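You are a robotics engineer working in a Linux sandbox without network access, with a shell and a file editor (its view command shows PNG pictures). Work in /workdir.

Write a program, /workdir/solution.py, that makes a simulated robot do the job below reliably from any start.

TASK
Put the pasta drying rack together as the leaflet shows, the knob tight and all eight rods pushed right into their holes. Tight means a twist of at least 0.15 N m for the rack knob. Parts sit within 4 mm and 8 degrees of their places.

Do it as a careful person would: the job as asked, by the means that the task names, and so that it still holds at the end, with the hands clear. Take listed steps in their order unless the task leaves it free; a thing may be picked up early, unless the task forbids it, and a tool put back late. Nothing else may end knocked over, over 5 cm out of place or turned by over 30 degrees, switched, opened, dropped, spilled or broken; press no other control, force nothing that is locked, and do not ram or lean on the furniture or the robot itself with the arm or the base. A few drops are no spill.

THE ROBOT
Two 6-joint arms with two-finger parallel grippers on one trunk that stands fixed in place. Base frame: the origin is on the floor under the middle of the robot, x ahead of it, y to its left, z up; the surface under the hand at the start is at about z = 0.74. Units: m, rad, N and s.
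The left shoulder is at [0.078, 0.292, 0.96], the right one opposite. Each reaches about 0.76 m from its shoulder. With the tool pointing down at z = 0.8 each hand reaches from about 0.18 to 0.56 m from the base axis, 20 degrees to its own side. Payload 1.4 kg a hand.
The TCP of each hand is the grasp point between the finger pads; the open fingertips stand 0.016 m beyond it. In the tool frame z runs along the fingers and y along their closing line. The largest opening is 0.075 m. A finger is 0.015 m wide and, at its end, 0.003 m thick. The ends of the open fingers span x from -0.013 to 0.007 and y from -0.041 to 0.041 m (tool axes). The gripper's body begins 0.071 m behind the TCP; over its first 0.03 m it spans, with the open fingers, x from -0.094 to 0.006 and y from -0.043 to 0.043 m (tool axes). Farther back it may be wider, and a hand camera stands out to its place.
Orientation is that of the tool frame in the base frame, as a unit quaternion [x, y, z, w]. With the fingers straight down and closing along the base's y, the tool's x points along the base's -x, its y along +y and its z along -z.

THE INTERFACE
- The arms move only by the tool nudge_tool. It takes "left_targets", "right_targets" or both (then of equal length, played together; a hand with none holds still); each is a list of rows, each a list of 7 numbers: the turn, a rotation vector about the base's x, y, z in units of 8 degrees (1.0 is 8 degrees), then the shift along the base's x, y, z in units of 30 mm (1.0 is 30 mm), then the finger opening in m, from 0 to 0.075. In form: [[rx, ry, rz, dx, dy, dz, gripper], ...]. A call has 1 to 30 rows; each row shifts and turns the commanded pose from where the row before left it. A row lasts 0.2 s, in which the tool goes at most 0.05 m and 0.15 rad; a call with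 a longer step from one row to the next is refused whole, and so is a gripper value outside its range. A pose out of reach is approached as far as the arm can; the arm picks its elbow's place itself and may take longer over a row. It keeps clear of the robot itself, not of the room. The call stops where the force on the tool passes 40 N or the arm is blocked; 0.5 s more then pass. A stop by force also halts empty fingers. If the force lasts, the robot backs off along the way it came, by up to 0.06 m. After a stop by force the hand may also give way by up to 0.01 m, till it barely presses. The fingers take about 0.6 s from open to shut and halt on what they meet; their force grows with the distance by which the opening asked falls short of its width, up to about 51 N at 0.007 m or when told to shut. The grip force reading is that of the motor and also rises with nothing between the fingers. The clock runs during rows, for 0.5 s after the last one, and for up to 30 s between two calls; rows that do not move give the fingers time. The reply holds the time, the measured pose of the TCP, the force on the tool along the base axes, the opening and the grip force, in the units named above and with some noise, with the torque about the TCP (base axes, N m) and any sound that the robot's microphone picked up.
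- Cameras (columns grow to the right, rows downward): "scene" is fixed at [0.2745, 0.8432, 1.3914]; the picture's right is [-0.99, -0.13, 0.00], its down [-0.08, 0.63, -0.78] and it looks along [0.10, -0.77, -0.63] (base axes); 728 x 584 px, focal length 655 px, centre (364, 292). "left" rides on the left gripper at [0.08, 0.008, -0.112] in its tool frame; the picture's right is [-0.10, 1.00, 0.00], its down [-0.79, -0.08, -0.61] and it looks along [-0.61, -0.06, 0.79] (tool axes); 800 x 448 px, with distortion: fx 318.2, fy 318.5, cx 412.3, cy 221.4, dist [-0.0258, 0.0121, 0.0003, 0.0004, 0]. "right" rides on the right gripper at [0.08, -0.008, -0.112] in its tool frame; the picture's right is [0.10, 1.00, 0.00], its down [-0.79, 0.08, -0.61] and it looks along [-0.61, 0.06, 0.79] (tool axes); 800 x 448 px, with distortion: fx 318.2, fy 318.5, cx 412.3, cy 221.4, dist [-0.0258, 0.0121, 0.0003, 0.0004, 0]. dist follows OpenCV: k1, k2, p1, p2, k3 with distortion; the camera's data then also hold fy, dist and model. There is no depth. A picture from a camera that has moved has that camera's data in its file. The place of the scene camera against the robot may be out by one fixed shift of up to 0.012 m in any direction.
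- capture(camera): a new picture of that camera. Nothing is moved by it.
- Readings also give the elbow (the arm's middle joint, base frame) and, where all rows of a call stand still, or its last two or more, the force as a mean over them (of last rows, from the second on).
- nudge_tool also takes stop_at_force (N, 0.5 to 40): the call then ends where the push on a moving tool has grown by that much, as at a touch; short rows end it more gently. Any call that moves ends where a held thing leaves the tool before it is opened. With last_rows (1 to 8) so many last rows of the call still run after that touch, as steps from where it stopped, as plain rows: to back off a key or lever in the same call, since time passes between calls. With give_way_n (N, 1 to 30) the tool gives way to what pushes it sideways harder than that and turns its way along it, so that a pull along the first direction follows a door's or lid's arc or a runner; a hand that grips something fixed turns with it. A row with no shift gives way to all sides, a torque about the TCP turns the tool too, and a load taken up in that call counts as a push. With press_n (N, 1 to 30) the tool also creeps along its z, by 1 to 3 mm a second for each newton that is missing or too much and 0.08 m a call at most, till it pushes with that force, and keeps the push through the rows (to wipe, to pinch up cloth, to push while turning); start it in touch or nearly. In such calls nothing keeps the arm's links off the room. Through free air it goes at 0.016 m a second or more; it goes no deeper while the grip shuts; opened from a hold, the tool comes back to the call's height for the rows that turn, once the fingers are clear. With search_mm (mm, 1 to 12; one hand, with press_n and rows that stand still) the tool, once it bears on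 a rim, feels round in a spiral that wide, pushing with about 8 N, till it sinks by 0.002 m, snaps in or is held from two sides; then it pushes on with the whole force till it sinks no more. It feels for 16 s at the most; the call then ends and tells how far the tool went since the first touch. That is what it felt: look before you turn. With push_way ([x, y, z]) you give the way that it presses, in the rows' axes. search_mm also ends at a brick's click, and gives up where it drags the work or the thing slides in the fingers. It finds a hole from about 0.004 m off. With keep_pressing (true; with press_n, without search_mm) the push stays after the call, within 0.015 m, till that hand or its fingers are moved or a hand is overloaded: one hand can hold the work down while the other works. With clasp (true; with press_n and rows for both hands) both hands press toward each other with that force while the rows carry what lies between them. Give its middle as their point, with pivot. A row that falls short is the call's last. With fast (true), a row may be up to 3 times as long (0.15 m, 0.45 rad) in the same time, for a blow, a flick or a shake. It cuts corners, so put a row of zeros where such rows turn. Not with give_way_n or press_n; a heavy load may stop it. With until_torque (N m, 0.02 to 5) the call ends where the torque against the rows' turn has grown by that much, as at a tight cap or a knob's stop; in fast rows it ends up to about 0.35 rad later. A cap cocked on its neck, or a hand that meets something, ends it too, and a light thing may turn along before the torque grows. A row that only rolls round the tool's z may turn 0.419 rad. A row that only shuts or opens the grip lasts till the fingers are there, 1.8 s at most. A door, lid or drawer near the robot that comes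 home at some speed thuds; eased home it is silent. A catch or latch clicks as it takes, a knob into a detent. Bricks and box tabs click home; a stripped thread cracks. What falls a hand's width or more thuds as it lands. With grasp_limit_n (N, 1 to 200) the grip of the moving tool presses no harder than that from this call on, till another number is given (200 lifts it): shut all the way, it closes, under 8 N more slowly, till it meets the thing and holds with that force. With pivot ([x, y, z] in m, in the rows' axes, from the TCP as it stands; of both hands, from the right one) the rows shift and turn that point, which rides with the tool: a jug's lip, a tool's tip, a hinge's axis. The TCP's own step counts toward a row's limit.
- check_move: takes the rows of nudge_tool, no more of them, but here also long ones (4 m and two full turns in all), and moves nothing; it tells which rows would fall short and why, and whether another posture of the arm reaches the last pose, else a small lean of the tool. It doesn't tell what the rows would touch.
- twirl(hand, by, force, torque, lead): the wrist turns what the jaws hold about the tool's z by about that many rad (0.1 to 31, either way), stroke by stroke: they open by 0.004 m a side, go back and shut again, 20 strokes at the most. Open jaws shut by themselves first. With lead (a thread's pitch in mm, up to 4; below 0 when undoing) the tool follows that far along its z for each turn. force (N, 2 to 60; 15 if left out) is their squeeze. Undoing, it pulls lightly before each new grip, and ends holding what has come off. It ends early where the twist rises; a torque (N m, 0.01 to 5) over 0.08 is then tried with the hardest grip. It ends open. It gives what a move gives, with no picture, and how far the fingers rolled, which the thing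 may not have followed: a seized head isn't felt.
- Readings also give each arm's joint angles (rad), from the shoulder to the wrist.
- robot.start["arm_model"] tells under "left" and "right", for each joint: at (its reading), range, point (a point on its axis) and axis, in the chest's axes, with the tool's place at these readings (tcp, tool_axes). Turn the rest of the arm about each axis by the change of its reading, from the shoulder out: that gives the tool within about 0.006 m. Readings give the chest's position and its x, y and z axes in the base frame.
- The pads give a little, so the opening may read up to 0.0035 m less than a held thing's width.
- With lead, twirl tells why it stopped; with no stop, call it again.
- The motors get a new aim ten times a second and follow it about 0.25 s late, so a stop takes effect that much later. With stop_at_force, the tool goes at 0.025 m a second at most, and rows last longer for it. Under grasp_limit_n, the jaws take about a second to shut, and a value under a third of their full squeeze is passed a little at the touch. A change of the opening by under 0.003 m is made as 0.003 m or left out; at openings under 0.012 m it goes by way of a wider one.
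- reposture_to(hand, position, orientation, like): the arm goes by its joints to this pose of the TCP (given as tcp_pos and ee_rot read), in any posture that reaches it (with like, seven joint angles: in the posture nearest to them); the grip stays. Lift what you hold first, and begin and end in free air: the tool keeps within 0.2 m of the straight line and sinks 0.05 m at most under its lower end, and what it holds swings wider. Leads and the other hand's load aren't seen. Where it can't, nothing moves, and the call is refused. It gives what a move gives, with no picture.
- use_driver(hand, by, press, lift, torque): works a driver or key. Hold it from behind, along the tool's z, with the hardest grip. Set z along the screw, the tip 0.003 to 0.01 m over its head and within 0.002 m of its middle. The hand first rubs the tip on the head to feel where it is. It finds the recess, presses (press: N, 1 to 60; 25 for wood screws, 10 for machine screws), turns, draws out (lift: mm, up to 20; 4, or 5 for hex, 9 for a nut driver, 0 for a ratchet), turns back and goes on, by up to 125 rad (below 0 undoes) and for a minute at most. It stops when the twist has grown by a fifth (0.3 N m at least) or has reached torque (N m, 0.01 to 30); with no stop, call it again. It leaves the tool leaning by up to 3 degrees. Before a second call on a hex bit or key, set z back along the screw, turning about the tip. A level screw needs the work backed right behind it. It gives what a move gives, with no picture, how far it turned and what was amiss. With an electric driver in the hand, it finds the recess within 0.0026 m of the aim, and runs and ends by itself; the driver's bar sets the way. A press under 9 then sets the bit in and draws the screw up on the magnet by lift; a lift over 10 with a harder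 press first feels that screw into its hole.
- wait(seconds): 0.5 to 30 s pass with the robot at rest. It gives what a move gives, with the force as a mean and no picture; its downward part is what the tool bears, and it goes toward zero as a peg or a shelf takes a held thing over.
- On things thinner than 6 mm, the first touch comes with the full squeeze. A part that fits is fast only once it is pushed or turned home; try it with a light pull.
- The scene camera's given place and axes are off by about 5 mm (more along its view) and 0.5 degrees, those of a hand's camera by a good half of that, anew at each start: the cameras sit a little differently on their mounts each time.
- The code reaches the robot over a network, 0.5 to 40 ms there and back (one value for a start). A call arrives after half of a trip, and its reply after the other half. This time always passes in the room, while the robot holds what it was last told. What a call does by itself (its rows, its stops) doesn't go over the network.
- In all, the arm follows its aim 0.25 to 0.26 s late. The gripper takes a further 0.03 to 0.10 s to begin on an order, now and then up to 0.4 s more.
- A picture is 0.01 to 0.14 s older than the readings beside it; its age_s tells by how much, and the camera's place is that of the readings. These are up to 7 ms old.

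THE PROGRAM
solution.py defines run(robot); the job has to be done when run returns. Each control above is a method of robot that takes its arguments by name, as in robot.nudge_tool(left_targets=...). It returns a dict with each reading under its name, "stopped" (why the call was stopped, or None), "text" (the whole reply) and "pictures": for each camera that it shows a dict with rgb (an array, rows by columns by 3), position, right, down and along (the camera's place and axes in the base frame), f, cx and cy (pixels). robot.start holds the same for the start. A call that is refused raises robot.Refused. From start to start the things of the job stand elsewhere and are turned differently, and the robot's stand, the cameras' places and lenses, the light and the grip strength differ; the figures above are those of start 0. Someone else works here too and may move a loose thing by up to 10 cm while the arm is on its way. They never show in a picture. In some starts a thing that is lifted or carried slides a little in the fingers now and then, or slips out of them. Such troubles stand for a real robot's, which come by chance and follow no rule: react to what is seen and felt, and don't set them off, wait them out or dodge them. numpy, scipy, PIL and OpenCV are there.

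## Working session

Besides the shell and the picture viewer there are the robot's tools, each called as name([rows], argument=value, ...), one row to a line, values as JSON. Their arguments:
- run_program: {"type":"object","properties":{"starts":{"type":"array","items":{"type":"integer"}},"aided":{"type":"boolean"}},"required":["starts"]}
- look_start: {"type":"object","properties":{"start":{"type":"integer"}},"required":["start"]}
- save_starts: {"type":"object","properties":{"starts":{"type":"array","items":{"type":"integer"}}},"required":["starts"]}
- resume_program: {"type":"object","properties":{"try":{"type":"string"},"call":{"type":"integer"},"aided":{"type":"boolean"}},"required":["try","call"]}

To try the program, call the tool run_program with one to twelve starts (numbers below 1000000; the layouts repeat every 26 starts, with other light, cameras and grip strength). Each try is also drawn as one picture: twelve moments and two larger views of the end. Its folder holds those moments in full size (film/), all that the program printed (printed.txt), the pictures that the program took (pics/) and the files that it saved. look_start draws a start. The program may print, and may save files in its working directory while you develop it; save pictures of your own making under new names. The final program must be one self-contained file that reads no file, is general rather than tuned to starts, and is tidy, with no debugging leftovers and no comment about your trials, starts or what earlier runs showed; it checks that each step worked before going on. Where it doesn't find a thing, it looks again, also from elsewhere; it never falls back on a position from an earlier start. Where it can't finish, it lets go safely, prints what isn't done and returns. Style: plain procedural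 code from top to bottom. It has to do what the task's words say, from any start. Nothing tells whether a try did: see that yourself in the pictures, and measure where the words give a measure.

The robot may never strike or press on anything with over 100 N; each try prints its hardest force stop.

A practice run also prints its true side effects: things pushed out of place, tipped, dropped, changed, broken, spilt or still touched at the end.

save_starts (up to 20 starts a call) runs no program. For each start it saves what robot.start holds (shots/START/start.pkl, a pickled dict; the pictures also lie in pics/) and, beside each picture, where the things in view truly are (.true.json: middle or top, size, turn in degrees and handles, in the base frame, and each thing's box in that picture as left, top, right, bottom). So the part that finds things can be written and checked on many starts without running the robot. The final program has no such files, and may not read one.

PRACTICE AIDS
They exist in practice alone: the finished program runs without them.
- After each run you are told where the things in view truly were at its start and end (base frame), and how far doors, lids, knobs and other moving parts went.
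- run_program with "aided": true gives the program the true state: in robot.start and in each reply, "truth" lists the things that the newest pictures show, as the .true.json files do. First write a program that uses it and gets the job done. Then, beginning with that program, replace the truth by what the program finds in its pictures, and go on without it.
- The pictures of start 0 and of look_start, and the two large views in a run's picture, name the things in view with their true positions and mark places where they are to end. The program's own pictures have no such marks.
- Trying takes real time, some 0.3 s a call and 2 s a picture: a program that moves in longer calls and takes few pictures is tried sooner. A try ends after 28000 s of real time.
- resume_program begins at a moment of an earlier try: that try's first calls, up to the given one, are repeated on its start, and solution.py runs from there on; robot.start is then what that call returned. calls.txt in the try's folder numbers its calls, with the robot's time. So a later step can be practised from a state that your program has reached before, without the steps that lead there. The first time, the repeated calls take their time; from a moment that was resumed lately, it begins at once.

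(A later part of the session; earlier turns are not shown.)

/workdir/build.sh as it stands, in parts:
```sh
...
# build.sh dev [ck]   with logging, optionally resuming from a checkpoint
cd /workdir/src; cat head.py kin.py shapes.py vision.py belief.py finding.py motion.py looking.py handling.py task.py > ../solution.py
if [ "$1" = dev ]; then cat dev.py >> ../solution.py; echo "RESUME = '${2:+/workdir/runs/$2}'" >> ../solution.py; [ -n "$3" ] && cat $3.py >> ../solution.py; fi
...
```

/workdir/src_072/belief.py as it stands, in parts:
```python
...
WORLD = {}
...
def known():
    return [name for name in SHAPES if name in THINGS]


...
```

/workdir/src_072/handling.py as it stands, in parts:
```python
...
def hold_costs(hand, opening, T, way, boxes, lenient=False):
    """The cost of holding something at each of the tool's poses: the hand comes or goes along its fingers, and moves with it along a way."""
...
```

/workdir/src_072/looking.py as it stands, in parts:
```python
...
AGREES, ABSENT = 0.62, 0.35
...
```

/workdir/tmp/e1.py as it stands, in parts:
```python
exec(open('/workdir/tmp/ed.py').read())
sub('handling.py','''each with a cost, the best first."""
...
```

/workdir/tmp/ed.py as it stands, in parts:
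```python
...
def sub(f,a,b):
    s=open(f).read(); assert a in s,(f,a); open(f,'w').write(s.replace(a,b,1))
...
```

```bash
cd /workdir; sed -n 1,330p src/task.py
```

```text
# ---------------------------------------------------------------- the foot, the post and what goes on it

RIMS = {UPPER: [0.0105], POST: [0.0245, 0.009], RED: [0.079, 0.055], SPACER: [0.0552, 0.031], GREEN: [0.0215], KNOB: [0.0092]}
OVER_RIM = 0.0065
UNDERSIDE = {UPPER: 0.014, POST: POST_END, RED: 0.012, SPACER: 0.017, GREEN: 0.012, KNOB: 0.016}
KNOB_STARTED = 0.0085


def blockers():
    """The loose parts that lie where the foot has to go."""
    lower_bar = part_boxes(LOWER, WORLD["site"])
    return [name for name in loose() if name != LOWER and clearance(name, where(name), lower_bar if name == UPPER else foot_boxes()) < 0.012]


def choose_site():
    """Picks the rack's place: within easy reach of both arms, with room to turn, and with few parts to clear away."""
    options, lower_bar = [], where(LOWER)[:3, 3]
    for x, y, yaw in product(np.arange(0.36, 0.56, 0.01), np.arange(-0.12, 0.121, 0.01), (np.pi / 4, -np.pi / 4)):
        WORLD["site"] = pose([x, y, TABLE + 0.014], rz(yaw))
        room = min(box_distance(WORLD["site"][:3, 3], fixture_boxes(), 0.2) - 0.02, x - WORLD["table"][0] + 0.005) - FOOT_RADIUS
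        cost = ((x - 0.41) / 0.05) ** 2 + (y / 0.045) ** 2 + 250 * max(-room, 0) + np.linalg.norm(lower_bar - WORLD["site"][:3, 3])
        options.append((cost + 0.7 * len(blockers()), WORLD["site"]))
    WORLD["site"] = min(options, key=lambda option: option[0])[1]


def out_of_reach_later():
    """The parts that can be got at now, but not once the rack stands."""
    names = [name for name in STACK[1:] if name in loose() and not can_take(name, job_of(name)["boxes"])]
    return [name for name in names if can_take(name, obstacles([name])) or name != POST and np.isfinite(plan_drawing(name)[0])]


def shake_rack(shift, tilt):
    """Adds doubt about the rack after a touch: its foot may have slid, and its post may lean in its loose seat."""
    loosen(LOWER, [shift, shift, 0, 0, 0, 8 * shift])
    if POST in WORLD["rack"]:
        loosen(POST, [0.0002, 0.0002, 0, tilt, tilt, 0.004], pose(apply(where(POST), [0, 0, -0.12])))


def relocate_rack(pic, poses):
    """Tries other poses for the foot, with all that stands on it, and takes the one with which the picture agrees best, if it agrees well."""
    parts, saved, fits = WORLD["rack"] + list(WORLD["holes"].values()), snapshot(), []
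    for T in poses:
        THINGS[LOWER]["T"] = T
        scores = list(fit_picture(pic, parts)[0].values()) or [0.0]
        fits.append((np.sum(scores) - 0.5 * len(scores), np.mean(scores), where(LOWER)))
        restore(saved)
    _, score, T = max(fits, key=lambda fit: fit[0])
    if score > 0.72:
        THINGS[LOWER]["T"] = T
        measure(pic, parts)
        if UPPER in WORLD["rack"]:
            WORLD["site"] = T
    return score > 0.72


def off_seat(name):
    """How a part lies against its seat: sideways, in height and in angle."""
    step = step_between(nearest_turn(name, seat(name)), where(name))
    return np.hypot(step[0], step[1]), step[2], np.linalg.norm(step[3:])


def seated(name):
    aside, height, angle = off_seat(name)
    return aside < 0.003 and abs(height) < (KNOB_STARTED if name == KNOB else 0.0025) and angle < (0.25 if name == KNOB else 0.11)


def join_rack(name):
    """From now on a part counts as being in its seat, with the little play that it has there."""
    if name != LOWER:
        under, T = SEAT[name][0], nearest_turn(name, seat(name))
        lift = np.clip(off_seat(name)[1], 0, KNOB_STARTED) if name == KNOB else 0
        put(name, inv(where(under)) @ shifted(T, lift * UP), [0.0002, 0.0002, 0.001 if name == KNOB else 0.0002, 0.002, 0.002, 0.025], under)
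    WORLD["rack"].append(name)


def off_site(limit):
    aside, _, angle = off_seat(LOWER)
    return aside > limit or angle > 20 * limit


def lay_lower_bar():
    set_down(LOWER, WORLD["site"])
    if off_site(0.015):
        raise Setback("the %s has not come to lie at its site" % LOWER)
    join_rack(LOWER)


def underside(name):
    """The middle of a held part's lower face, in the tool frame."""
    return apply(THINGS[name]["T"], -UNDERSIDE[name] * np.sign(where(name)[2, 2]) * UP)


def over_seat(name, height):
    """The tool's pose at which a held part is at a height over its seat."""
    return tool_for(name, shifted(nearest_turn(name, seat(name)), height * UP))


def fine_aim(name, height):
    return over_seat(name, height), underside(name), allowing(0.0005, 0.0022, 0.014)


def gets_past(name, rim):
    """Lowers a held part past a rim, and tells whether it got there.

    On the foot, a part that has caught is pressed down lightly with a push that leans to each corner in turn, so that its bevel slides in."""
    hand, on_foot = carrier(name), name in (UPPER, POST)
    step = fine_step(hand, *fine_aim(name, rim - (0.002 if on_foot else 0.005)))[1]
    follow({hand: timed(hand, true_joints(hand) + [0 * step, step], 0.12)}, False)
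    for corner in ((0, 0, 0), (1, 1, 0), (-1, -1, 0), (1, -1, 0), (-1, 1, 0), (0, 0, 0)) if on_foot else ():
        if off_seat(name)[1] > rim - 0.0005:
            way = seat(name)[:3, :3] @ corner
            force = 0.8 * way - 2.5 * UP
            push = np.append(force, np.cross(tool_pose(hand)[:3, :3] @ underside(name), force))
            follow({hand: reached(hand, [shifted(over_seat(name, rim), 0.001 * way)] * 3)}, False, {hand: push})
    return off_seat(name)[1] < rim


def fit_on(name):
    """Lowers a held part onto the rack, guided by both hands' cameras, and lets it go in its seat.

    Its rims are the heights over the seat below which it is past an edge that it can catch on."""
    hand, under, guides = carrier(name), SEAT[name][0], WORLD["rack"][2:] or list(WORLD["rack"])

    def take_view(anew):
        point = seat(name)[:3, 3] + (RIMS[name][0] + OVER_RIM - UNDERSIDE[name]) * UP
        watch(OTHER[hand], [name, GREEN if name == KNOB else under], point, reached(hand, [over_seat(name, 0.0)]), anew)

    def look_twice():
        if max(check_hold(name, guides, [picture(OTHER[hand]), picture(hand)])) < AGREES:
            raise Setback("the %s is not where it was" % under)

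    def line_up(height, views):
        go_straight(hand, over_seat(name, height), 0.2, not ARMS[hand]["push"].any())
        for view in range(views):
            if view:
                take_view(True)
            for _ in range(3):
                look_twice()
                if fine_step(hand, *fine_aim(name, height))[0] < 1.4:
                    break
                settle({hand: fine_aim(name, height)}, 3)

    stand_back(OTHER[hand])
    shake_rack(0.002, 0.003)
    carry(name, job_of(name), guides)
    take_view(False)
    look_twice()
    for rim in RIMS[name]:
        if rim == RIMS[name][0]:
            line_up(rim + OVER_RIM, 1 + (name == POST))
        elif off_seat(name)[1] > rim + OVER_RIM + 0.002:
            go_straight(hand, over_seat(name, rim + OVER_RIM), 0.12, False)
        for attempt in range(6):
            if attempt:
                shake_rack(0.002, 0.004)
                line_up(max(rim + OVER_RIM, off_seat(name)[1] + 0.003), 1 + (name == POST or attempt % 2 == 0))
            if off_seat(name)[1] < rim or gets_past(name, rim):
                break
        else:
            raise Setback("the %s does not go on" % name)
    for height in np.linspace(off_seat(name)[1], 0.001, 1 + int(np.ceil(off_seat(name)[1] / 0.014)))[1:] if name != KNOB else ():
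        go_straight(hand, over_seat(name, height), 0.12, False)
        if off_seat(name)[1] > height + 0.004:
            break
    let_go(name)
    shake_rack(0.002, 0.004)
    T = nearest_turn(name, seat(name))
    put(name, inv(where(under)) @ shifted(T, 0.007 * (name == KNOB) * UP), [0.001, 0.001, 0.004, 0.02, 0.02, 0.03], under)
    seen = max(look(camera, [name, *guides])[0] for camera in (OTHER[hand], hand))
    if seen < AGREES or not seated(name):
        forget(name)
        raise Setback("the %s does not sit in its place" % name)
    join_rack(name)


# ---------------------------------------------------------------- the knob

KNOB_OPENING, TWIST, MOST_TWIST = 0.046, 0.5, 0.75


def knob_arc(hand):
    """The cost, the lean and the headings of the widest clockwise stroke that a hand can make on the knob."""
    centre, options = where(KNOB)[:3, 3], []
    for half, lean in product((52, 44, 36, 28), (48, 56, 40)):
        headings = bearing(hand, centre) + np.radians(np.linspace(half, -half, 15))
        cost = hold_costs(hand, KNOB_OPENING, knob_poses(np.radians(lean), headings), 0 * UP, obstacles([KNOB])).max()
        cost += (52 - half) / 6 + abs(lean - 48) / 16 + WORLD["chance"].uniform(0, 0.7 * WORLD["failures"])
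        options.append((cost, np.radians(lean), headings))
    return min(options, key=lambda option: option[0])


def knob_poses(lean, headings):
    return pose(where(KNOB)[:3, 3] + 0.002 * UP, tool_axes(headings, lean))


def turning_hand():
    """The hand that can turn the knob best, with the lean and the headings of its stroke."""
    arcs = {hand: knob_arc(hand) for hand in SIDE}
    hand = min(SIDE, key=lambda hand: arcs[hand][0])
    if np.isinf(arcs[hand][0]):
        raise Setback("no hand can turn the %s" % KNOB)
    return hand, *arcs[hand][1:]


def hold_foot(hand, coming):
    """Takes the foot by the end of a bar, clear of the other arm's coming joint angles."""
    options = []
    for name, S, lean in product((LOWER, UPPER), symmetries(LOWER), (28, 35, 45, 52)):
        G = S @ pose([-0.08, 0, 0.004], tool_axes(0, np.radians(lean)))
        cost = hold_costs(hand, 0.06, (where(name) @ G)[None], 0 * UP, obstacles([name]))[0]
        if np.isfinite(cost):
            apart = arm_gaps(hand, *arm_balls(hand, reached(hand, [where(name) @ G]), 0.06), coming)[0]
            options.append((cost + 100 * max(0.06 - apart, 0) + abs(lean - 45) / 20, name, G))
    if not options:
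        raise Setback("the %s hand cannot hold the foot" % hand)
    take_hold(hand, *min(options, key=lambda option: option[0])[1:])


def check_knob(hand):
    """How high the knob stands over its seat."""
    shake_rack(0.003, 0.004)
    loosen(KNOB, [0.0002, 0.0002, 0.002, 0.003, 0.003, 0])
    if look(hand, [KNOB, GREEN, POST, SPACER])[0] < ABSENT:
        raise Setback("the %s is not on the post" % KNOB)
    return off_seat(KNOB)[1]


def tighten():
    """Screws the knob down stroke by stroke, while the other hand holds the foot, until two strokes in a row meet the twist."""
    hand, lean, headings = turning_hand()
    stand_back(hand)
    hold_foot(OTHER[hand], reached(hand, knob_poses(lean, headings)))
    shake_rack(0.002, 0.003)
    reach_for(hand, KNOB, inv(where(KNOB)) @ knob_poses(lean, headings[0]), KNOB_OPENING)
    stops = 0
    for stroke in range(40):
        grip(hand, 0.0)
        if abs(ARMS[hand]["width"] - WIDTH[KNOB] + 0.001) > 0.004:
            raise Setback("the fingers have missed the %s" % KNOB)
        stopped = follow({hand: rows_through(hand, knob_poses(lean, headings[1:]), 0.5 if stops else 0.9)}, False, until_torque=TWIST)["stopped"]
        stops = stops + 1 if stopped else 0
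        ARMS[hand]["opening"] = KNOB_OPENING
        T = tool_pose(hand)
        back = headings[wrap(headings - np.arctan2(T[1, 2], T[0, 2])) > -0.02][::-1]
        follow({hand: rows_through(hand, knob_poses(lean, back if len(back) else headings[:1]), 1.0)}, fingers_first=True)
        height = check_knob(hand) if stopped or stroke % 5 == 4 else None
        if stopped and ("torque" not in stopped or height > 0.002):
            raise Setback("the hand was stopped before the %s was down" % KNOB)
        if stops == 2:
            break
    else:
        raise Setback("the %s has not come tight" % KNOB)
    WORLD["tight"] = True
    grip(OTHER[hand], 0.06)
    back_off(SIDE)
    shake_rack(0.003, 0.003)
    look(OTHER[hand], [LOWER, UPPER, POST])


def turn_rack(angle):
    """Turns the whole rack clockwise by its knob, which only makes that tighter."""
    hand, lean, headings = turning_hand()
    stand_back(OTHER[hand])
    sweep = min(angle + 0.03, headings[0] - headings[-1])
    headings = headings.mean() + np.linspace(sweep / 2, -sweep / 2, 15)
    take_hold(hand, KNOB, inv(where(KNOB)) @ knob_poses(lean, headings[0]))
    start, centre, before = where(LOWER), where(KNOB)[:3, 3], tool_pose(hand)
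    follow({hand: rows_through(hand, knob_poses(lean, headings[1:]), 0.5)}, False, until_torque=MOST_TWIST)
    turned = yaw_of(tool_pose(hand)[:3, :3] @ before[:3, :3].T) + 0.03
    THINGS[LOWER]["T"] = swung(start, centre, turned)
    shake_rack(0.005, 0.003)
    grip(hand, approach_opening(KNOB))
    back_off([hand])
    pic = picture(hand)
    if min(compare(pic, [GREEN, RED, KNOB, SPACER])[:2]) < AGREES:
        if not relocate_rack(pic, [swung(start, centre, part) for part in np.linspace(turned, 0, 2 + int(abs(turned) / 0.17))]):
            raise Setback("the rack has not turned as it should")


# ---------------------------------------------------------------- the rods

def opposite(hole):
    return hole[0], (hole[1] + 2) % 4


def turn_needed(hole):
    """The clockwise angle that would bring a hole, or the one opposite, to face left."""
    out = -hole_pose(hole, 0)[:3, 2]
    return (np.arctan2(out[1], out[0]) - np.pi / 2 + 0.22) % np.pi - 0.22


def open_holes():
    """The holes still to be filled or pushed home, of the red hub first."""
    holes = [[(hub, side) for side in range(4) if (hub, side) not in WORLD["home"]] for hub in (RED, GREEN)]
    return holes[0] or holes[1]


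def mouth_of(hole):
    """The middle of a hole's opening, with z pointing in."""
    return hole_pose(hole, 0) @ pose([0, 0, ROD_HALF])


def tip_in(rod, hole):
    """Where a rod's tip lies in a hole: across it, both ways, and in depth."""
    T, mouth = where(rod), mouth_of(hole)
    return apply(inv(mouth), T[:3, 3] + ROD_HALF * np.sign(T[:3, 2] @ mouth[:3, 2]) * T[:3, 2])


def choose_rod(hand):
    """The rod that a hand holds already or can best take to its hole; one that lies in the way of the foot goes first."""
    options = []
    for rod in sorted(set(RODS) - set(WORLD["holes"].values()) - set(WORLD["chosen"].values())):
        if carrier(rod):
            cost = -100 if carrier(rod) == hand else 100
        else:
            cost = min(plan_transfer(rod, rod_job(rod, hand))[0], 20) - 10 * SIDE[hand] * np.clip(where(rod)[1, 3] - where(RED)[1, 3], -0.1, 0.1)
            cost -= 30 * (clearance(rod, where(rod), foot_boxes(12)) < 0.005 and can_take(rod, obstacles([rod])))
        options.append((cost, rod))
    return min(options)[1]


def retake_rod(hand, hole):
    """Takes hold of a rod that sits in its hole."""
    rod = WORLD["holes"][hole]
    relabel(rod, where(rod) @ pose(R=rx(np.pi * (where(rod)[:3, 2] @ hole_pose(hole, 0)[:3, 2] < 0))))
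    job = rod_job(rod, hand)
    costs, poses = grasp_costs(hand, rod, where(rod) @ symmetries(rod)[:36], job["way"] / 2, job["boxes"])
    best = np.argmin(costs + grasps(rod)[1])
```

```bash
cd /workdir; for n in 492 1603 1968 1976 2754; do sed -n ${n}p solution.py; done; sed -n 330,726p src/task.py
```

```text
LINK_CENTRES = np.array([[0, 1, 0, 0, 0, 0], [0, 0.5, 0.5, 0, 0, 0], [0, 0, 0.5, 0.5, 0, 0], [0, 0, 0, 0.3, 0.7, 0], [0, 0, 0, 0, 1, 0], [0, 0, 0, 0, 1, 0]])
                doubtful = {name: THINGS.pop(name) for name in known() if name not in sure and (scores[name] < AGREES if name in scores else index > 1)}
    """How a part that lies too far off to be taken can be drawn in: the cost, the hand, the tool's pose in the part's frame, its opening and the way."""
            costs = hold_costs(hand, opening, tools, way, boxes) + 2 * tools[:, 2, 2] + WORLD["chance"].uniform(0, 0.7 * WORLD["failures"], len(tools))
    """How a rod can be swung into line by a push near its outer end: the cost, the hand, the tool's last pose in the hub's frame, and the way back."""
    best = np.argmin(costs + grasps(rod)[1])
    relabel(rod, poses[best])
    take_hold(hand, rod, grasps(rod)[0][best])
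    take_over(hand, rod)
    del WORLD["holes"][hole]
    WORLD["home"] = WORLD["home"] - {hole}
    return rod


def sight_tip(rod, hole):
    """Measures a held rod's tip and the hole ahead of it, which show between the fingers; returns how well the rack agrees with the picture."""
    pic, hub = picture(carrier(rod)), hole[0]
    agreed = max(check_hold(rod, [hub, POST, LOWER, UPPER], [pic]))
    mouth, T = mouth_of(hole), where(rod)
    if agreed > AGREES and tip_in(rod, hole)[2] < 0.001:
        C = inv(camera_state(pic)[0])
        face = project(pic, apply(C @ mouth, ring(0.009, 0, count=24)))[None]
        end = project(pic, apply(C @ T, np.vstack([ring(0.002, ROD_HALF - back) for back in np.arange(0.003, 0.022, 0.002)])))[None]
        if lookup(pic["maps"][SHAPES[hub]["colour"]], end).mean() > 0.1:
            THINGS[rod]["askew"] = True
            raise Setback("the hub shows where a rod's tip should be")
        colour, light = pic["maps"]["loose " + SHAPES[hub]["colour"]], np.log(pic["smooth"] + 4).mean(2)
        light -= np.average(lookup(light, face), weights=lookup(colour, face) + 1e-6)
        dark = ramp(light, -0.25, -0.85)
        paint = colour * (1 - dark)
        wood = cv2.dilate(pic["maps"]["loose wood"] * ramp(light, -0.2, 0.3), np.ones((3, 3))) * (1 - dark - paint)
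        loosen(hub, [0.0004, 0.0004, 0.0002, 0, 0, 0.015])
        measure_arc(pic, hub, apply(mouth, 0.001 * UP), mouth[:3, 2], dark, paint)
        measure_arc(pic, rod, apply(T, (ROD_HALF - 0.001) * UP), T[:3, 2], wood, dark + paint)
    return agreed


def push_pair():
    """Pushes two rods into opposite holes at once, so that each holds the rack against the other. Later tries aim a little to one side."""
    pair, aside = WORLD["pair"], dict.fromkeys(SIDE, np.zeros(2))

    def aim(hand, depth):
        T = hole_pose(pair[hand], depth) @ pose([*aside[hand] * (depth < 0.005), 0])
        return tool_for(rods[hand], nearest_turn(rods[hand], T))

    def depth_of(hand):
        return tip_in(rods[hand], pair[hand])[2]

    def look_at_tips(hands):
        if max(sight_tip(rods[hand], pair[hand]) for hand in hands) < AGREES:
            raise Setback("the rack is not where it was")

    def push(force):
        paths = {hand: reached(hand, [aim(hand, depth_of(hand) + 0.001)] * 3) for hand in SIDE}
        follow(paths, False, {hand: np.append(force * hole_pose(pair[hand], 0)[:3, 2], np.zeros(3)) for hand in SIDE})

    rods = {hand: carried(hand)[0] for hand in SIDE if carried(hand)}
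    outside = list(rods)
    shake_rack(0.002, 0.003)
    for hand in outside:
        carry(rods[hand], rod_job(rods[hand], hand), [pair[hand][0], POST])
        sight_tip(rods[hand], pair[hand])
    rods.update({hand: retake_rod(hand, pair[hand]) for hand in SIDE if hand not in outside})
    for attempt in range(6):
        if outside:
            aside.update({hand: WORLD["chance"].uniform(-1, 1, 2) * 0.0015 * (attempt + WORLD["failures"] > 1) for hand in outside})
            follow({hand: straight_rows(hand, aim(hand, -0.007), 0.2) for hand in outside}, not attempt)
            shake_rack(0.001 * attempt, 0.002 + 0.003 * attempt)
            for _ in range(2):
                look_at_tips(outside)
                settle({hand: (aim(hand, -0.005), apply(THINGS[rods[hand]]["T"], ROD_HALF * UP),
                               allowing(0.0005, 0.0015, 0.02, hole_pose(pair[hand], 0)[:3, 2])) for hand in outside})
            for depth in (0.004, 0.01):
                follow({hand: straight_rows(hand, aim(hand, depth), 0.1) for hand in outside}, False)
        for force in (2, 4, 6, 8, 9, 2):
            push(force)
        if depth_of("left") + depth_of("right") > 2 * HOLE_DEPTH - 0.006:
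            break
        shake_rack(0.005, 0.015)
        look_at_tips(SIDE)
        outside = [hand for hand in SIDE if depth_of(hand) < 0.008]
        follow({hand: [true_joints(hand)] * 2 for hand in SIDE}, False)
    else:
        raise Setback("a rod does not go into the %s" % pair["left"][0])
    for hand, rod in rods.items():
        if slipped_out(rod):
            raise Setback("a rod has slipped out of the fingers")
    for hand, rod in rods.items():
        ARMS[hand]["opening"] = approach_opening(rod)
        sit_in(rod, pair[hand], HOLE_DEPTH, 0.0007)
    WORLD["chosen"], WORLD["home"] = {}, WORLD["home"] | set(pair.values())
    play({hand: [ARMS[hand]["aim"]] for hand in SIDE})
    back_off(SIDE)
    shake_rack(0.004, 0.006)
    check_rods([rod for hand, rod in rods.items() if unseen(hand, [rod])])


def sit_in(rod, hole, depth, doubt):
    """From now on a rod counts as sitting in a hole, where it may droop a little."""
    middle = mouth_of(hole) @ pose([0, 0, depth / 2])
    T = displaced(middle, np.append(np.zeros(3), 0.05 * np.cross(middle[:3, 2], UP))) @ pose([0, 0, depth / 2 - ROD_HALF])
    put(rod, inv(where(hole[0])) @ T, np.zeros(6), hole[0])
    loosen(rod, [0.0003, 0.0003, doubt, 0.02, 0.02, 0], middle)
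    WORLD["holes"][hole] = rod


def unseen(camera, rods):
    """Measures rods in their holes, and returns those that the camera does not show there."""
    return [rod for rod, score in zip(rods, look(camera, [*rods, RED, GREEN, POST])) if score < AGREES]


def standing_out():
    """The holes whose rods have been pushed home but do not look it."""
    return {hole for hole in WORLD["home"] if tip_in(WORLD["holes"][hole], hole)[2] < HOLE_DEPTH - 0.0025}


def check_rods(lost):
    """Looks from more places at the rods that have not been seen in their holes or that stand out, and notes which still do."""
    for view, camera in enumerate(["scene", *SIDE, *SIDE]):
        rods = sorted({*lost, *(WORLD["holes"][hole] for hole in standing_out())})
        if not rods:
            break
        if camera in SIDE:
            stand_back(OTHER[camera])
            watch(camera, rods, where(rods[view % len(rods)])[:3, 3], anew=view > 2)
        for hole, rod in WORLD["holes"].items():
            if rod in lost:
                sit_in(rod, hole, HOLE_DEPTH - 0.001, 0.001 * (2 + view))
        lost = [rod for rod in unseen(camera, rods) if rod in lost]
    for rod in lost:
        forget(rod)
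    WORLD["home"] = WORLD["home"] - standing_out()
    if lost:
        raise Setback("a rod is not in its hole")


def work_on_rods():
    """Does one step towards filling the next two holes: turns the rack, fetches a rod, or pushes the pair home."""
    hole = min(open_holes(), key=turn_needed)
    held = [name for hand in SIDE for name in carried(hand)]
    if turn_needed(hole) > (0.45 if held else 0.2):
        WORLD["chosen"] = {}
        return move_aside(held[0]) if held else turn_rack(turn_needed(hole))
    hole = hole if hole_pose(hole, 0)[1, 2] < 0 else opposite(hole)
    WORLD["pair"] = {"left": hole, "right": opposite(hole)}
    for hand in SIDE:
        if WORLD["pair"][hand] in WORLD["holes"]:
            WORLD["chosen"].pop(hand, None)
        elif WORLD["chosen"].get(hand) not in loose() + held:
            WORLD["chosen"][hand] = choose_rod(hand)
    for name in held:
        if name not in WORLD["chosen"].values() or not ready(name):
            return move_aside(name)
    waiting = [rod for rod in WORLD["chosen"].values() if rod not in held]
    return fetch(waiting[0]) if waiting else push_pair()


# ---------------------------------------------------------------- the last look, and setting the rods straight

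FINGERTIPS = np.vstack([np.linspace((x, 0.002 * side, 0.016), (farther, 0.0075 * side, -0.02), 72)
                        for x, farther in ((-0.005, -0.032), (0.005, 0.007)) for side in (-1, 1)])
ROD_RADIUS, NEAR_END, CROOKED = 0.005, np.array([0, 0, 0.016 - ROD_HALF]), 0.0008


def look_down(hand, widest):
    """Takes a hand to where it sees the rods from above and from its own side of the rack, as far round as it can up to a heading."""
    point = where(SPACER)[:3, 3]
    poses = np.array([viewing_pose(hand, point, -SIDE[hand] * np.radians(heading), lean, distance, 22)
                      for heading, lean, distance in product(range(widest, 20, -15), (34, 42, 50), (0.24, 0.28))])
    Q, room = joints_for(hand, poses)
    usable = (room > 0.08) & (gaps(hand, Q, OPEN, obstacles(), NO_BALLS, [true_joints(OTHER[hand])]) > 0.025)
    ARMS[hand]["opening"] = OPEN
    travel(hand, poses[usable][0]) if usable.any() else watch(hand, RODS, point)


def off_line(hole, point):
    """The level way by which a point of a rod, in its own frame, lies beside the line of its hole."""
    T = hole_pose(hole, HOLE_DEPTH)
    return T[:3, 1] * apply(inv(T) @ where(WORLD["holes"][hole]), point)[1]


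def touching_poses(point, way, turns):
    """The tool's poses in which the shut fingertips reach down behind a level rod and just touch it, and how steeply they bear down on it."""
    points = FINGERTIPS @ turns.swapaxes(1, 2)
    heights = points[..., 2] - points[..., 2].min(1, keepdims=True) - 0.009
    bulges = np.sqrt(np.abs(ROD_RADIUS ** 2 - heights ** 2))
    first = np.arange(len(turns)), np.where(np.abs(heights) < ROD_RADIUS, points @ way + bulges, -1).argmax(1)
    return pose(point + np.outer(heights[first], UP) - np.outer(bulges[first], way) - points[first], turns), heights[first] / ROD_RADIUS


def plan_nudge(hole):
    """How a rod can be swung into line by a push near its outer end: the cost, the hand, the tool's last pose in the hub's frame, and the way back."""
    rod, off, plans = WORLD["holes"][hole], off_line(hole, NEAR_END), []
    point, back = apply(where(rod), NEAR_END) - off, off + 0.007 * unit(off)
    boxes = [(T, half + 0.008) for T, half in obstacles([rod])]
    heading, lean = np.radians(list(product(range(-75, 76, 15), range(0, 61, 6)))).T
    for hand in SIDE:
        tools, slopes = touching_poses(point, -unit(off), tool_axes(bearing(hand, point) + heading, lean))
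        costs = hold_costs(hand, 0.0, shifted(tools, back), -back, boxes) + np.where(slopes < 0.65, 8 * slopes ** 2, np.inf)
        costs += WORLD["chance"].uniform(0, 0.7 * WORLD["failures"], len(costs))
        plans.append((costs.min(), hand, inv(where(hole[0])) @ tools[costs.argmin()], back))
    return min(plans, key=lambda plan: plan[0])


def nudge_rod(hole, hand, G, back):
    """Swings a rod, which has play in its hole, into line with the shut fingertips."""
    rod = WORLD["holes"][hole]
    stand_back(OTHER[hand])
    grip(hand, 0.0)
    travel(hand, backed(shifted(where(hole[0]) @ G, back), 0.055))
    if max(look(hand, [rod, RED, GREEN, POST])) < AGREES:
        raise Setback("the rack is not where it was")
    T = where(hole[0]) @ G
    go_straight(hand, backed(shifted(T, back), 0.02))
    go_straight(hand, shifted(T, back), 0.25)
    go_straight(hand, shifted(T, 0.001 * unit(back)), 0.1)
    settle({hand: (T, 0.008 * UP, allowing(0.003, 0.0008, 0.05, unit(back)))})
    sit_in(rod, hole, HOLE_DEPTH, 0.001)
    go_straight(hand, shifted(T, back), 0.2)
    back_off([hand])


def inspect():
    """Looks the finished rack over from both sides, and sets straight the rods that point to one side."""
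    doubtful = set(RODS)
    for hole, rod in WORLD["holes"].items():
        sit_in(rod, hole, HOLE_DEPTH, 0.002)
        loosen(rod, [0, 0, 0, 0.028, 0, 0], mouth_of(hole))
    for widest, hand in product((90, 68), SIDE):
        if widest == 90 or doubtful:
            stand_back(OTHER[hand])
            look_down(hand, widest)
            doubtful &= set(unseen(hand, RODS))
    check_rods(sorted(doubtful))
    if not open_holes():
        WORLD["rounds"] += 1
        limit = CROOKED + 0.00015 * WORLD["rounds"]
        plans = {hole: plan_nudge(hole) for hole in sorted(WORLD["holes"]) if np.linalg.norm(off_line(hole, np.zeros(3))) > limit}
        WORLD["inspected"] = not plans
        for hole in sorted(plans, key=lambda hole: plans[hole][1], reverse=True):
            if np.isfinite(plans[hole][0]):
                nudge_rod(hole, *plans[hole][1:])


# ---------------------------------------------------------------- the whole job

MOST_IDLE_STEPS, MOST_ROUNDS = 30, 6


def search_on_rack(pic):
    """Looks whether the part that is due, or a rod, has come to rest on the rack itself."""
    due = [name for name in STACK if name not in WORLD["rack"]]
    if due and due[0] in missing() and due[0] != LOWER:
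        name = due[0]
        tries = [try_place(pic, name, shifted(seat(name), height * UP), [0.002, 0.002, 0.004, 0.05, 0.05, 0.1])
                 for height in np.arange(0, RIMS[name][0] + OVER_RIM, 0.007)]
        score, T = max(tries, key=lambda found: found[0])
        if score > 0.72:
            put(name, T, [0.002, 0.002, 0.003, 0.03, 0.03, 0.05])
            measure(pic, [name] + WORLD["rack"])
    for hole in product((RED, GREEN), range(4)) if WORLD["pair"] else ():
        rods = [name for name in missing() if name in RODS]
        if rods and hole not in WORLD["holes"]:
            tries = [try_place(pic, rods[0], hole_pose(hole, depth), [0.003, 0.004, 0.004, 0.06, 0.06, 0.06]) for depth in (0.01, 0.018)]
            if max(score for score, _ in tries) > 0.75:
                sit_in(rods[0], hole, 0.012, 0.004)
                measure(pic, [rods[0], hole[0]])


def search_rack(pic):
    """Looks for the rack near the place where a picture does not show it."""
    T = where(LOWER)
    places = [place for place in likely_places(pic, LOWER, lying(LOWER)[0], 4) if np.linalg.norm(place[:2] - T[:2, 3]) < 0.13]
    turns = np.arange(4 if WORLD["holes"] else 2 if UPPER in WORLD["rack"] else 1) * np.pi / 2
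    shake_rack(0.006, 0.003)
    relocate_rack(pic, [T] + [pose([x, y, T[2, 3]], rz(yaw + extra)) for x, y, yaw in places for extra in turns])


def take_stock(pic):
    """Measures everything in a picture, and looks for the parts that are missing or that it does not show where they were."""
    scores = measure(pic, [name for name in known() if not carrier(name)])
    if np.mean([scores[name] for name in WORLD["rack"] if name in scores] or [1]) < 0.45:
        search_rack(pic)
    nudged = [name for name in loose() if scores.get(name, 1) < AGREES]
    for name in nudged:
        loosen(name, [0.004, 0.004, 0, 0, 0, 0.04])
    again = measure(pic, nudged, 0.75)
    doubtful = {name: THINGS.pop(name) for name in nudged if scores[name] < 0.45 and again.get(name, 1) < 0.75}
    if WORLD["rack"]:
        search_on_rack(pic)
    search_missing(pic, True)
    THINGS.update({name: thing for name, thing in doubtful.items() if name not in THINGS and not overlaps(name, thing["T"])})
    for name in missing() if pic["camera"] in SIDE else ():
        search_propped(pic, name)


def find_missing():
    """Looks for lost parts from ever other places."""
    for index, hand in product(range(len(OVERVIEWS)), SIDE):
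        T = overview_pose(hand, index)
        if missing() and gaps(hand, reached(hand, T), OPEN, obstacles(carried(hand)), load_balls(hand)) > 0.02:
            stand_back(OTHER[hand])
            travel(hand, T)
            take_stock(picture(hand))
            if missing():
                take_stock(picture("scene"))
    if missing():
        raise Setback("not found: %s" % ", ".join(missing()))


def get_clear():
    """After a setback, frees each hand from what it touches; a part that it still holds stays in it."""
    for hand in SIDE:
        for name in carried(hand):
            if slipped_out(name):
                forget(name)
        near = gaps(hand, true_joints(hand), ARMS[hand]["width"], obstacles(carried(hand)), load_balls(hand)) < 0.012
        if near and carried(hand):
            ease_off(hand, way_out(carried(hand)[0]))
        elif near:
            grip(hand, ARMS[hand]["opening"] or min(OPEN, ARMS[hand]["width"] + 0.02))
            ease_off(hand, -0.05 * tool_pose(hand)[:3, 2])
    if WORLD["rack"]:
        shake_rack(0.008, 0.004)
    for hand in SIDE:
        take_stock(picture(hand))


def next_step():
    """Does the next thing that the job needs."""
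    take_stock(picture("scene"))
    find_missing()
    if WORLD["rack"] == [LOWER] and off_site(0.02) and clearance(UPPER, where(UPPER), part_boxes(LOWER, where(LOWER))) > 0:
        WORLD["rack"] = []
    due = [name for name in STACK if name not in WORLD["rack"]]
    held = [name for hand in SIDE for name in carried(hand)]
    if due:
        name = due[0]
        first = [] if held else (blockers() if name in (LOWER, UPPER) else []) or out_of_reach_later()
        if held and held[0] != name:
            move_aside(held[0])
        elif name != LOWER and not held and seated(name):
            join_rack(name)
        elif first:
            move_aside(first[0]) if can_take(first[0], obstacles(first[:1])) else make_way(first[0])
        elif ready(name):
            lay_lower_bar() if name == LOWER else fit_on(name)
        else:
            fetch(name)
    elif not WORLD["tight"]:
        tighten()
    elif open_holes():
        work_on_rods()
    else:
        inspect()


def give_up():
    """Puts down what the hands hold and says what is not done."""
    for hand in SIDE:
        try:
            get_clear()
            for name in carried(hand):
                move_aside(name)
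        except (Setback, WORLD["robot"].Refused) as trouble:
            print("While putting things down:", trouble)
    left = ["the %s is not in place" % name for name in STACK if name not in WORLD["rack"]]
    left += ["the knob is not tight"] * (not WORLD["tight"]) + ["%d rods are not home" % (8 - len(WORLD["home"]))] * (len(WORLD["home"]) < 8)
    print("Not done:", "; ".join(left) or "the rods have not all been seen to sit straight")


def run(robot):
    begin(robot)
    work(robot)


def work(robot):
    most_done, idle, shaken = 0, 0, False
    while not WORLD["inspected"] and idle < MOST_IDLE_STEPS and WORLD["rounds"] < MOST_ROUNDS:
        try:
            if WORLD["site"] is None:
                survey()
                choose_site()
            if shaken:
                get_clear()
            next_step()
            shaken = False
        except (Setback, robot.Refused) as trouble:
            print("Setback:", trouble)
            shaken, WORLD["failures"] = True, WORLD["failures"] + 1
        done, idle = len(WORLD["rack"]) + len(WORLD["home"]) + WORLD["tight"], idle + 1
        if done > most_done:
            most_done, idle, WORLD["failures"] = done, 0, 0
    if WORLD["inspected"]:
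        print("The rack is together, its knob tight and its eight rods home.")
    else:
        give_up()
    for hand in SIDE:
        try:
            stand_back(hand)
        except (Setback, robot.Refused) as trouble:
            print("While standing back:", trouble)
```

```bash
cd /workdir; sleep 45; cat tmp/dryA.txt tmp/dryB.txt | awk '{print $1, $NF, $(NF-1)}' | tr '\n' ';'; grep -h "\[[A-Za-z]" tmp/dryA.txt tmp/dryB.txt | cut -c1-400
```

```text
0 OK L;1 OK L;2 OK L;3 OK L;4 OK L;5 OK L;6 OK L;7 OK L;13 OK L;14 OK L;15 OK L;16 OK L;17 OK L;18 OK L;19 OK L;20 OK L;21 OK L;
```

```bash
cd /workdir/src; python3 - <<'E'
exec(open('/workdir/tmp/ed.py').read())
sub('belief.py','''[0, 0, 0.5, 0.5, 0, 0], [0, 0, 0, 0.3, 0.7, 0], [0, 0, 0, 0, 1, 0], [0, 0, 0, 0, 1, 0]])''','''[0, 0, 0.5, 0.5, 0, 0],
                         [0, 0, 0, 0.3, 0.7, 0], [0, 0, 0, 0, 1, 0], [0, 0, 0, 0, 1, 0]])''')
sub('looking.py','''for name in known() if name not in sure and (scores[name] < AGREES if name in scores else index > 1)}''','''for name in known()
                            if name not in sure and (scores[name] < AGREES if name in scores else index > 1)}''')
sub('handling.py','''"""How a part that lies too far off to be taken can be drawn in: the cost, the hand, the tool's pose in the part's frame, its opening and the way."""''','''"""How a part that lies too far off can be drawn in: the cost, the hand, the tool's pose in the part's frame, its opening and the way."""''')
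sub('handling.py','''            costs = hold_costs(hand, opening, tools, way, boxes) + 2 * tools[:, 2, 2] + WORLD["chance"].uniform(0, 0.7 * WORLD["failures"], len(tools))''','''            costs = hold_costs(hand, opening, tools, way, boxes) + 2 * tools[:, 2, 2]
            costs += WORLD["chance"].uniform(0, 0.7 * WORLD["failures"], len(tools))''')
sub('task.py','''"""How a rod can be swung into line by a push near its outer end: the cost, the hand, the tool's last pose in the hub's frame, and the way back."""''','''"""How a push near its outer end can swing a rod into line: the cost, the hand, the tool's last pose in the hub's frame, and the way back."""''')
E
cd ..; ./build.sh; awk '{ if (length($0)>150) print FILENAME": "FNR": "length($0) }' solution.py; diff -r src src_072; rm -r src_072; cp -r src src_072; sleep 50; cat tmp/dryA.txt tmp/dryB.txt | awk '{printf "%s %s; ", $1, $NF}'; grep -h "\[[A-Za-z]" tmp/dryA.txt tmp/dryB.txt | cut -c1-400; tail -5 solution.py
```

```text
2967 ../solution.py
diff -r src/belief.py src_072/belief.py
12,13c12
< LINK_CENTRES = np.array([[0, 1, 0, 0, 0, 0], [0, 0.5, 0.5, 0, 0, 0], [0, 0, 0.5, 0.5, 0, 0],
<                          [0, 0, 0, 0.3, 0.7, 0], [0, 0, 0, 0, 1, 0], [0, 0, 0, 0, 1, 0]])
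---
> LINK_CENTRES = np.array([[0, 1, 0, 0, 0, 0], [0, 0.5, 0.5, 0, 0, 0], [0, 0, 0.5, 0.5, 0, 0], [0, 0, 0, 0.3, 0.7, 0], [0, 0, 0, 0, 1, 0], [0, 0, 0, 0, 1, 0]])
diff -r src/handling.py src_072/handling.py
285c285
<     """How a part that lies too far off can be drawn in: the cost, the hand, the tool's pose in the part's frame, its opening and the way."""
---
>     """How a part that lies too far off to be taken can be drawn in: the cost, the hand, the tool's pose in the part's frame, its opening and the way."""
293,294c293
<             costs = hold_costs(hand, opening, tools, way, boxes) + 2 * tools[:, 2, 2]
<             costs += WORLD["chance"].uniform(0, 0.7 * WORLD["failures"], len(tools))
---
>             costs = hold_costs(hand, opening, tools, way, boxes) + 2 * tools[:, 2, 2] + WORLD["chance"].uniform(0, 0.7 * WORLD["failures"], len(tools))
diff -r src/looking.py src_072/looking.py
70,71c70
<                 doubtful = {name: THINGS.pop(name) for name in known()
<                             if name not in sure and (scores[name] < AGREES if name in scores else index > 1)}
---
>                 doubtful = {name: THINGS.pop(name) for name in known() if name not in sure and (scores[name] < AGREES if name in scores else index > 1)}
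diff -r src/task.py src_072/task.py
516c516
<     """How a push near its outer end can swing a rod into line: the cost, the hand, the tool's last pose in the hub's frame, and the way back."""
---
>     """How a rod can be swung into line by a push near its outer end: the cost, the hand, the tool's last pose in the hub's frame, and the way back."""
0 OK; 1 OK; 2 OK; 3 OK; 4 OK; 5 OK; 6 OK; 7 OK; 8 OK; 9 OK; 10 OK; 11 OK; 12 OK; 13 OK; 14 OK; 15 OK; 16 OK; 17 OK; 18 OK; 19 OK; 20 OK; 21 OK; 22 OK; 23 OK; 24 OK; 25 OK;     for hand in SIDE:
        try:
            stand_back(hand)
        except (Setback, robot.Refused) as trouble:
            print("While standing back:", trouble)
```

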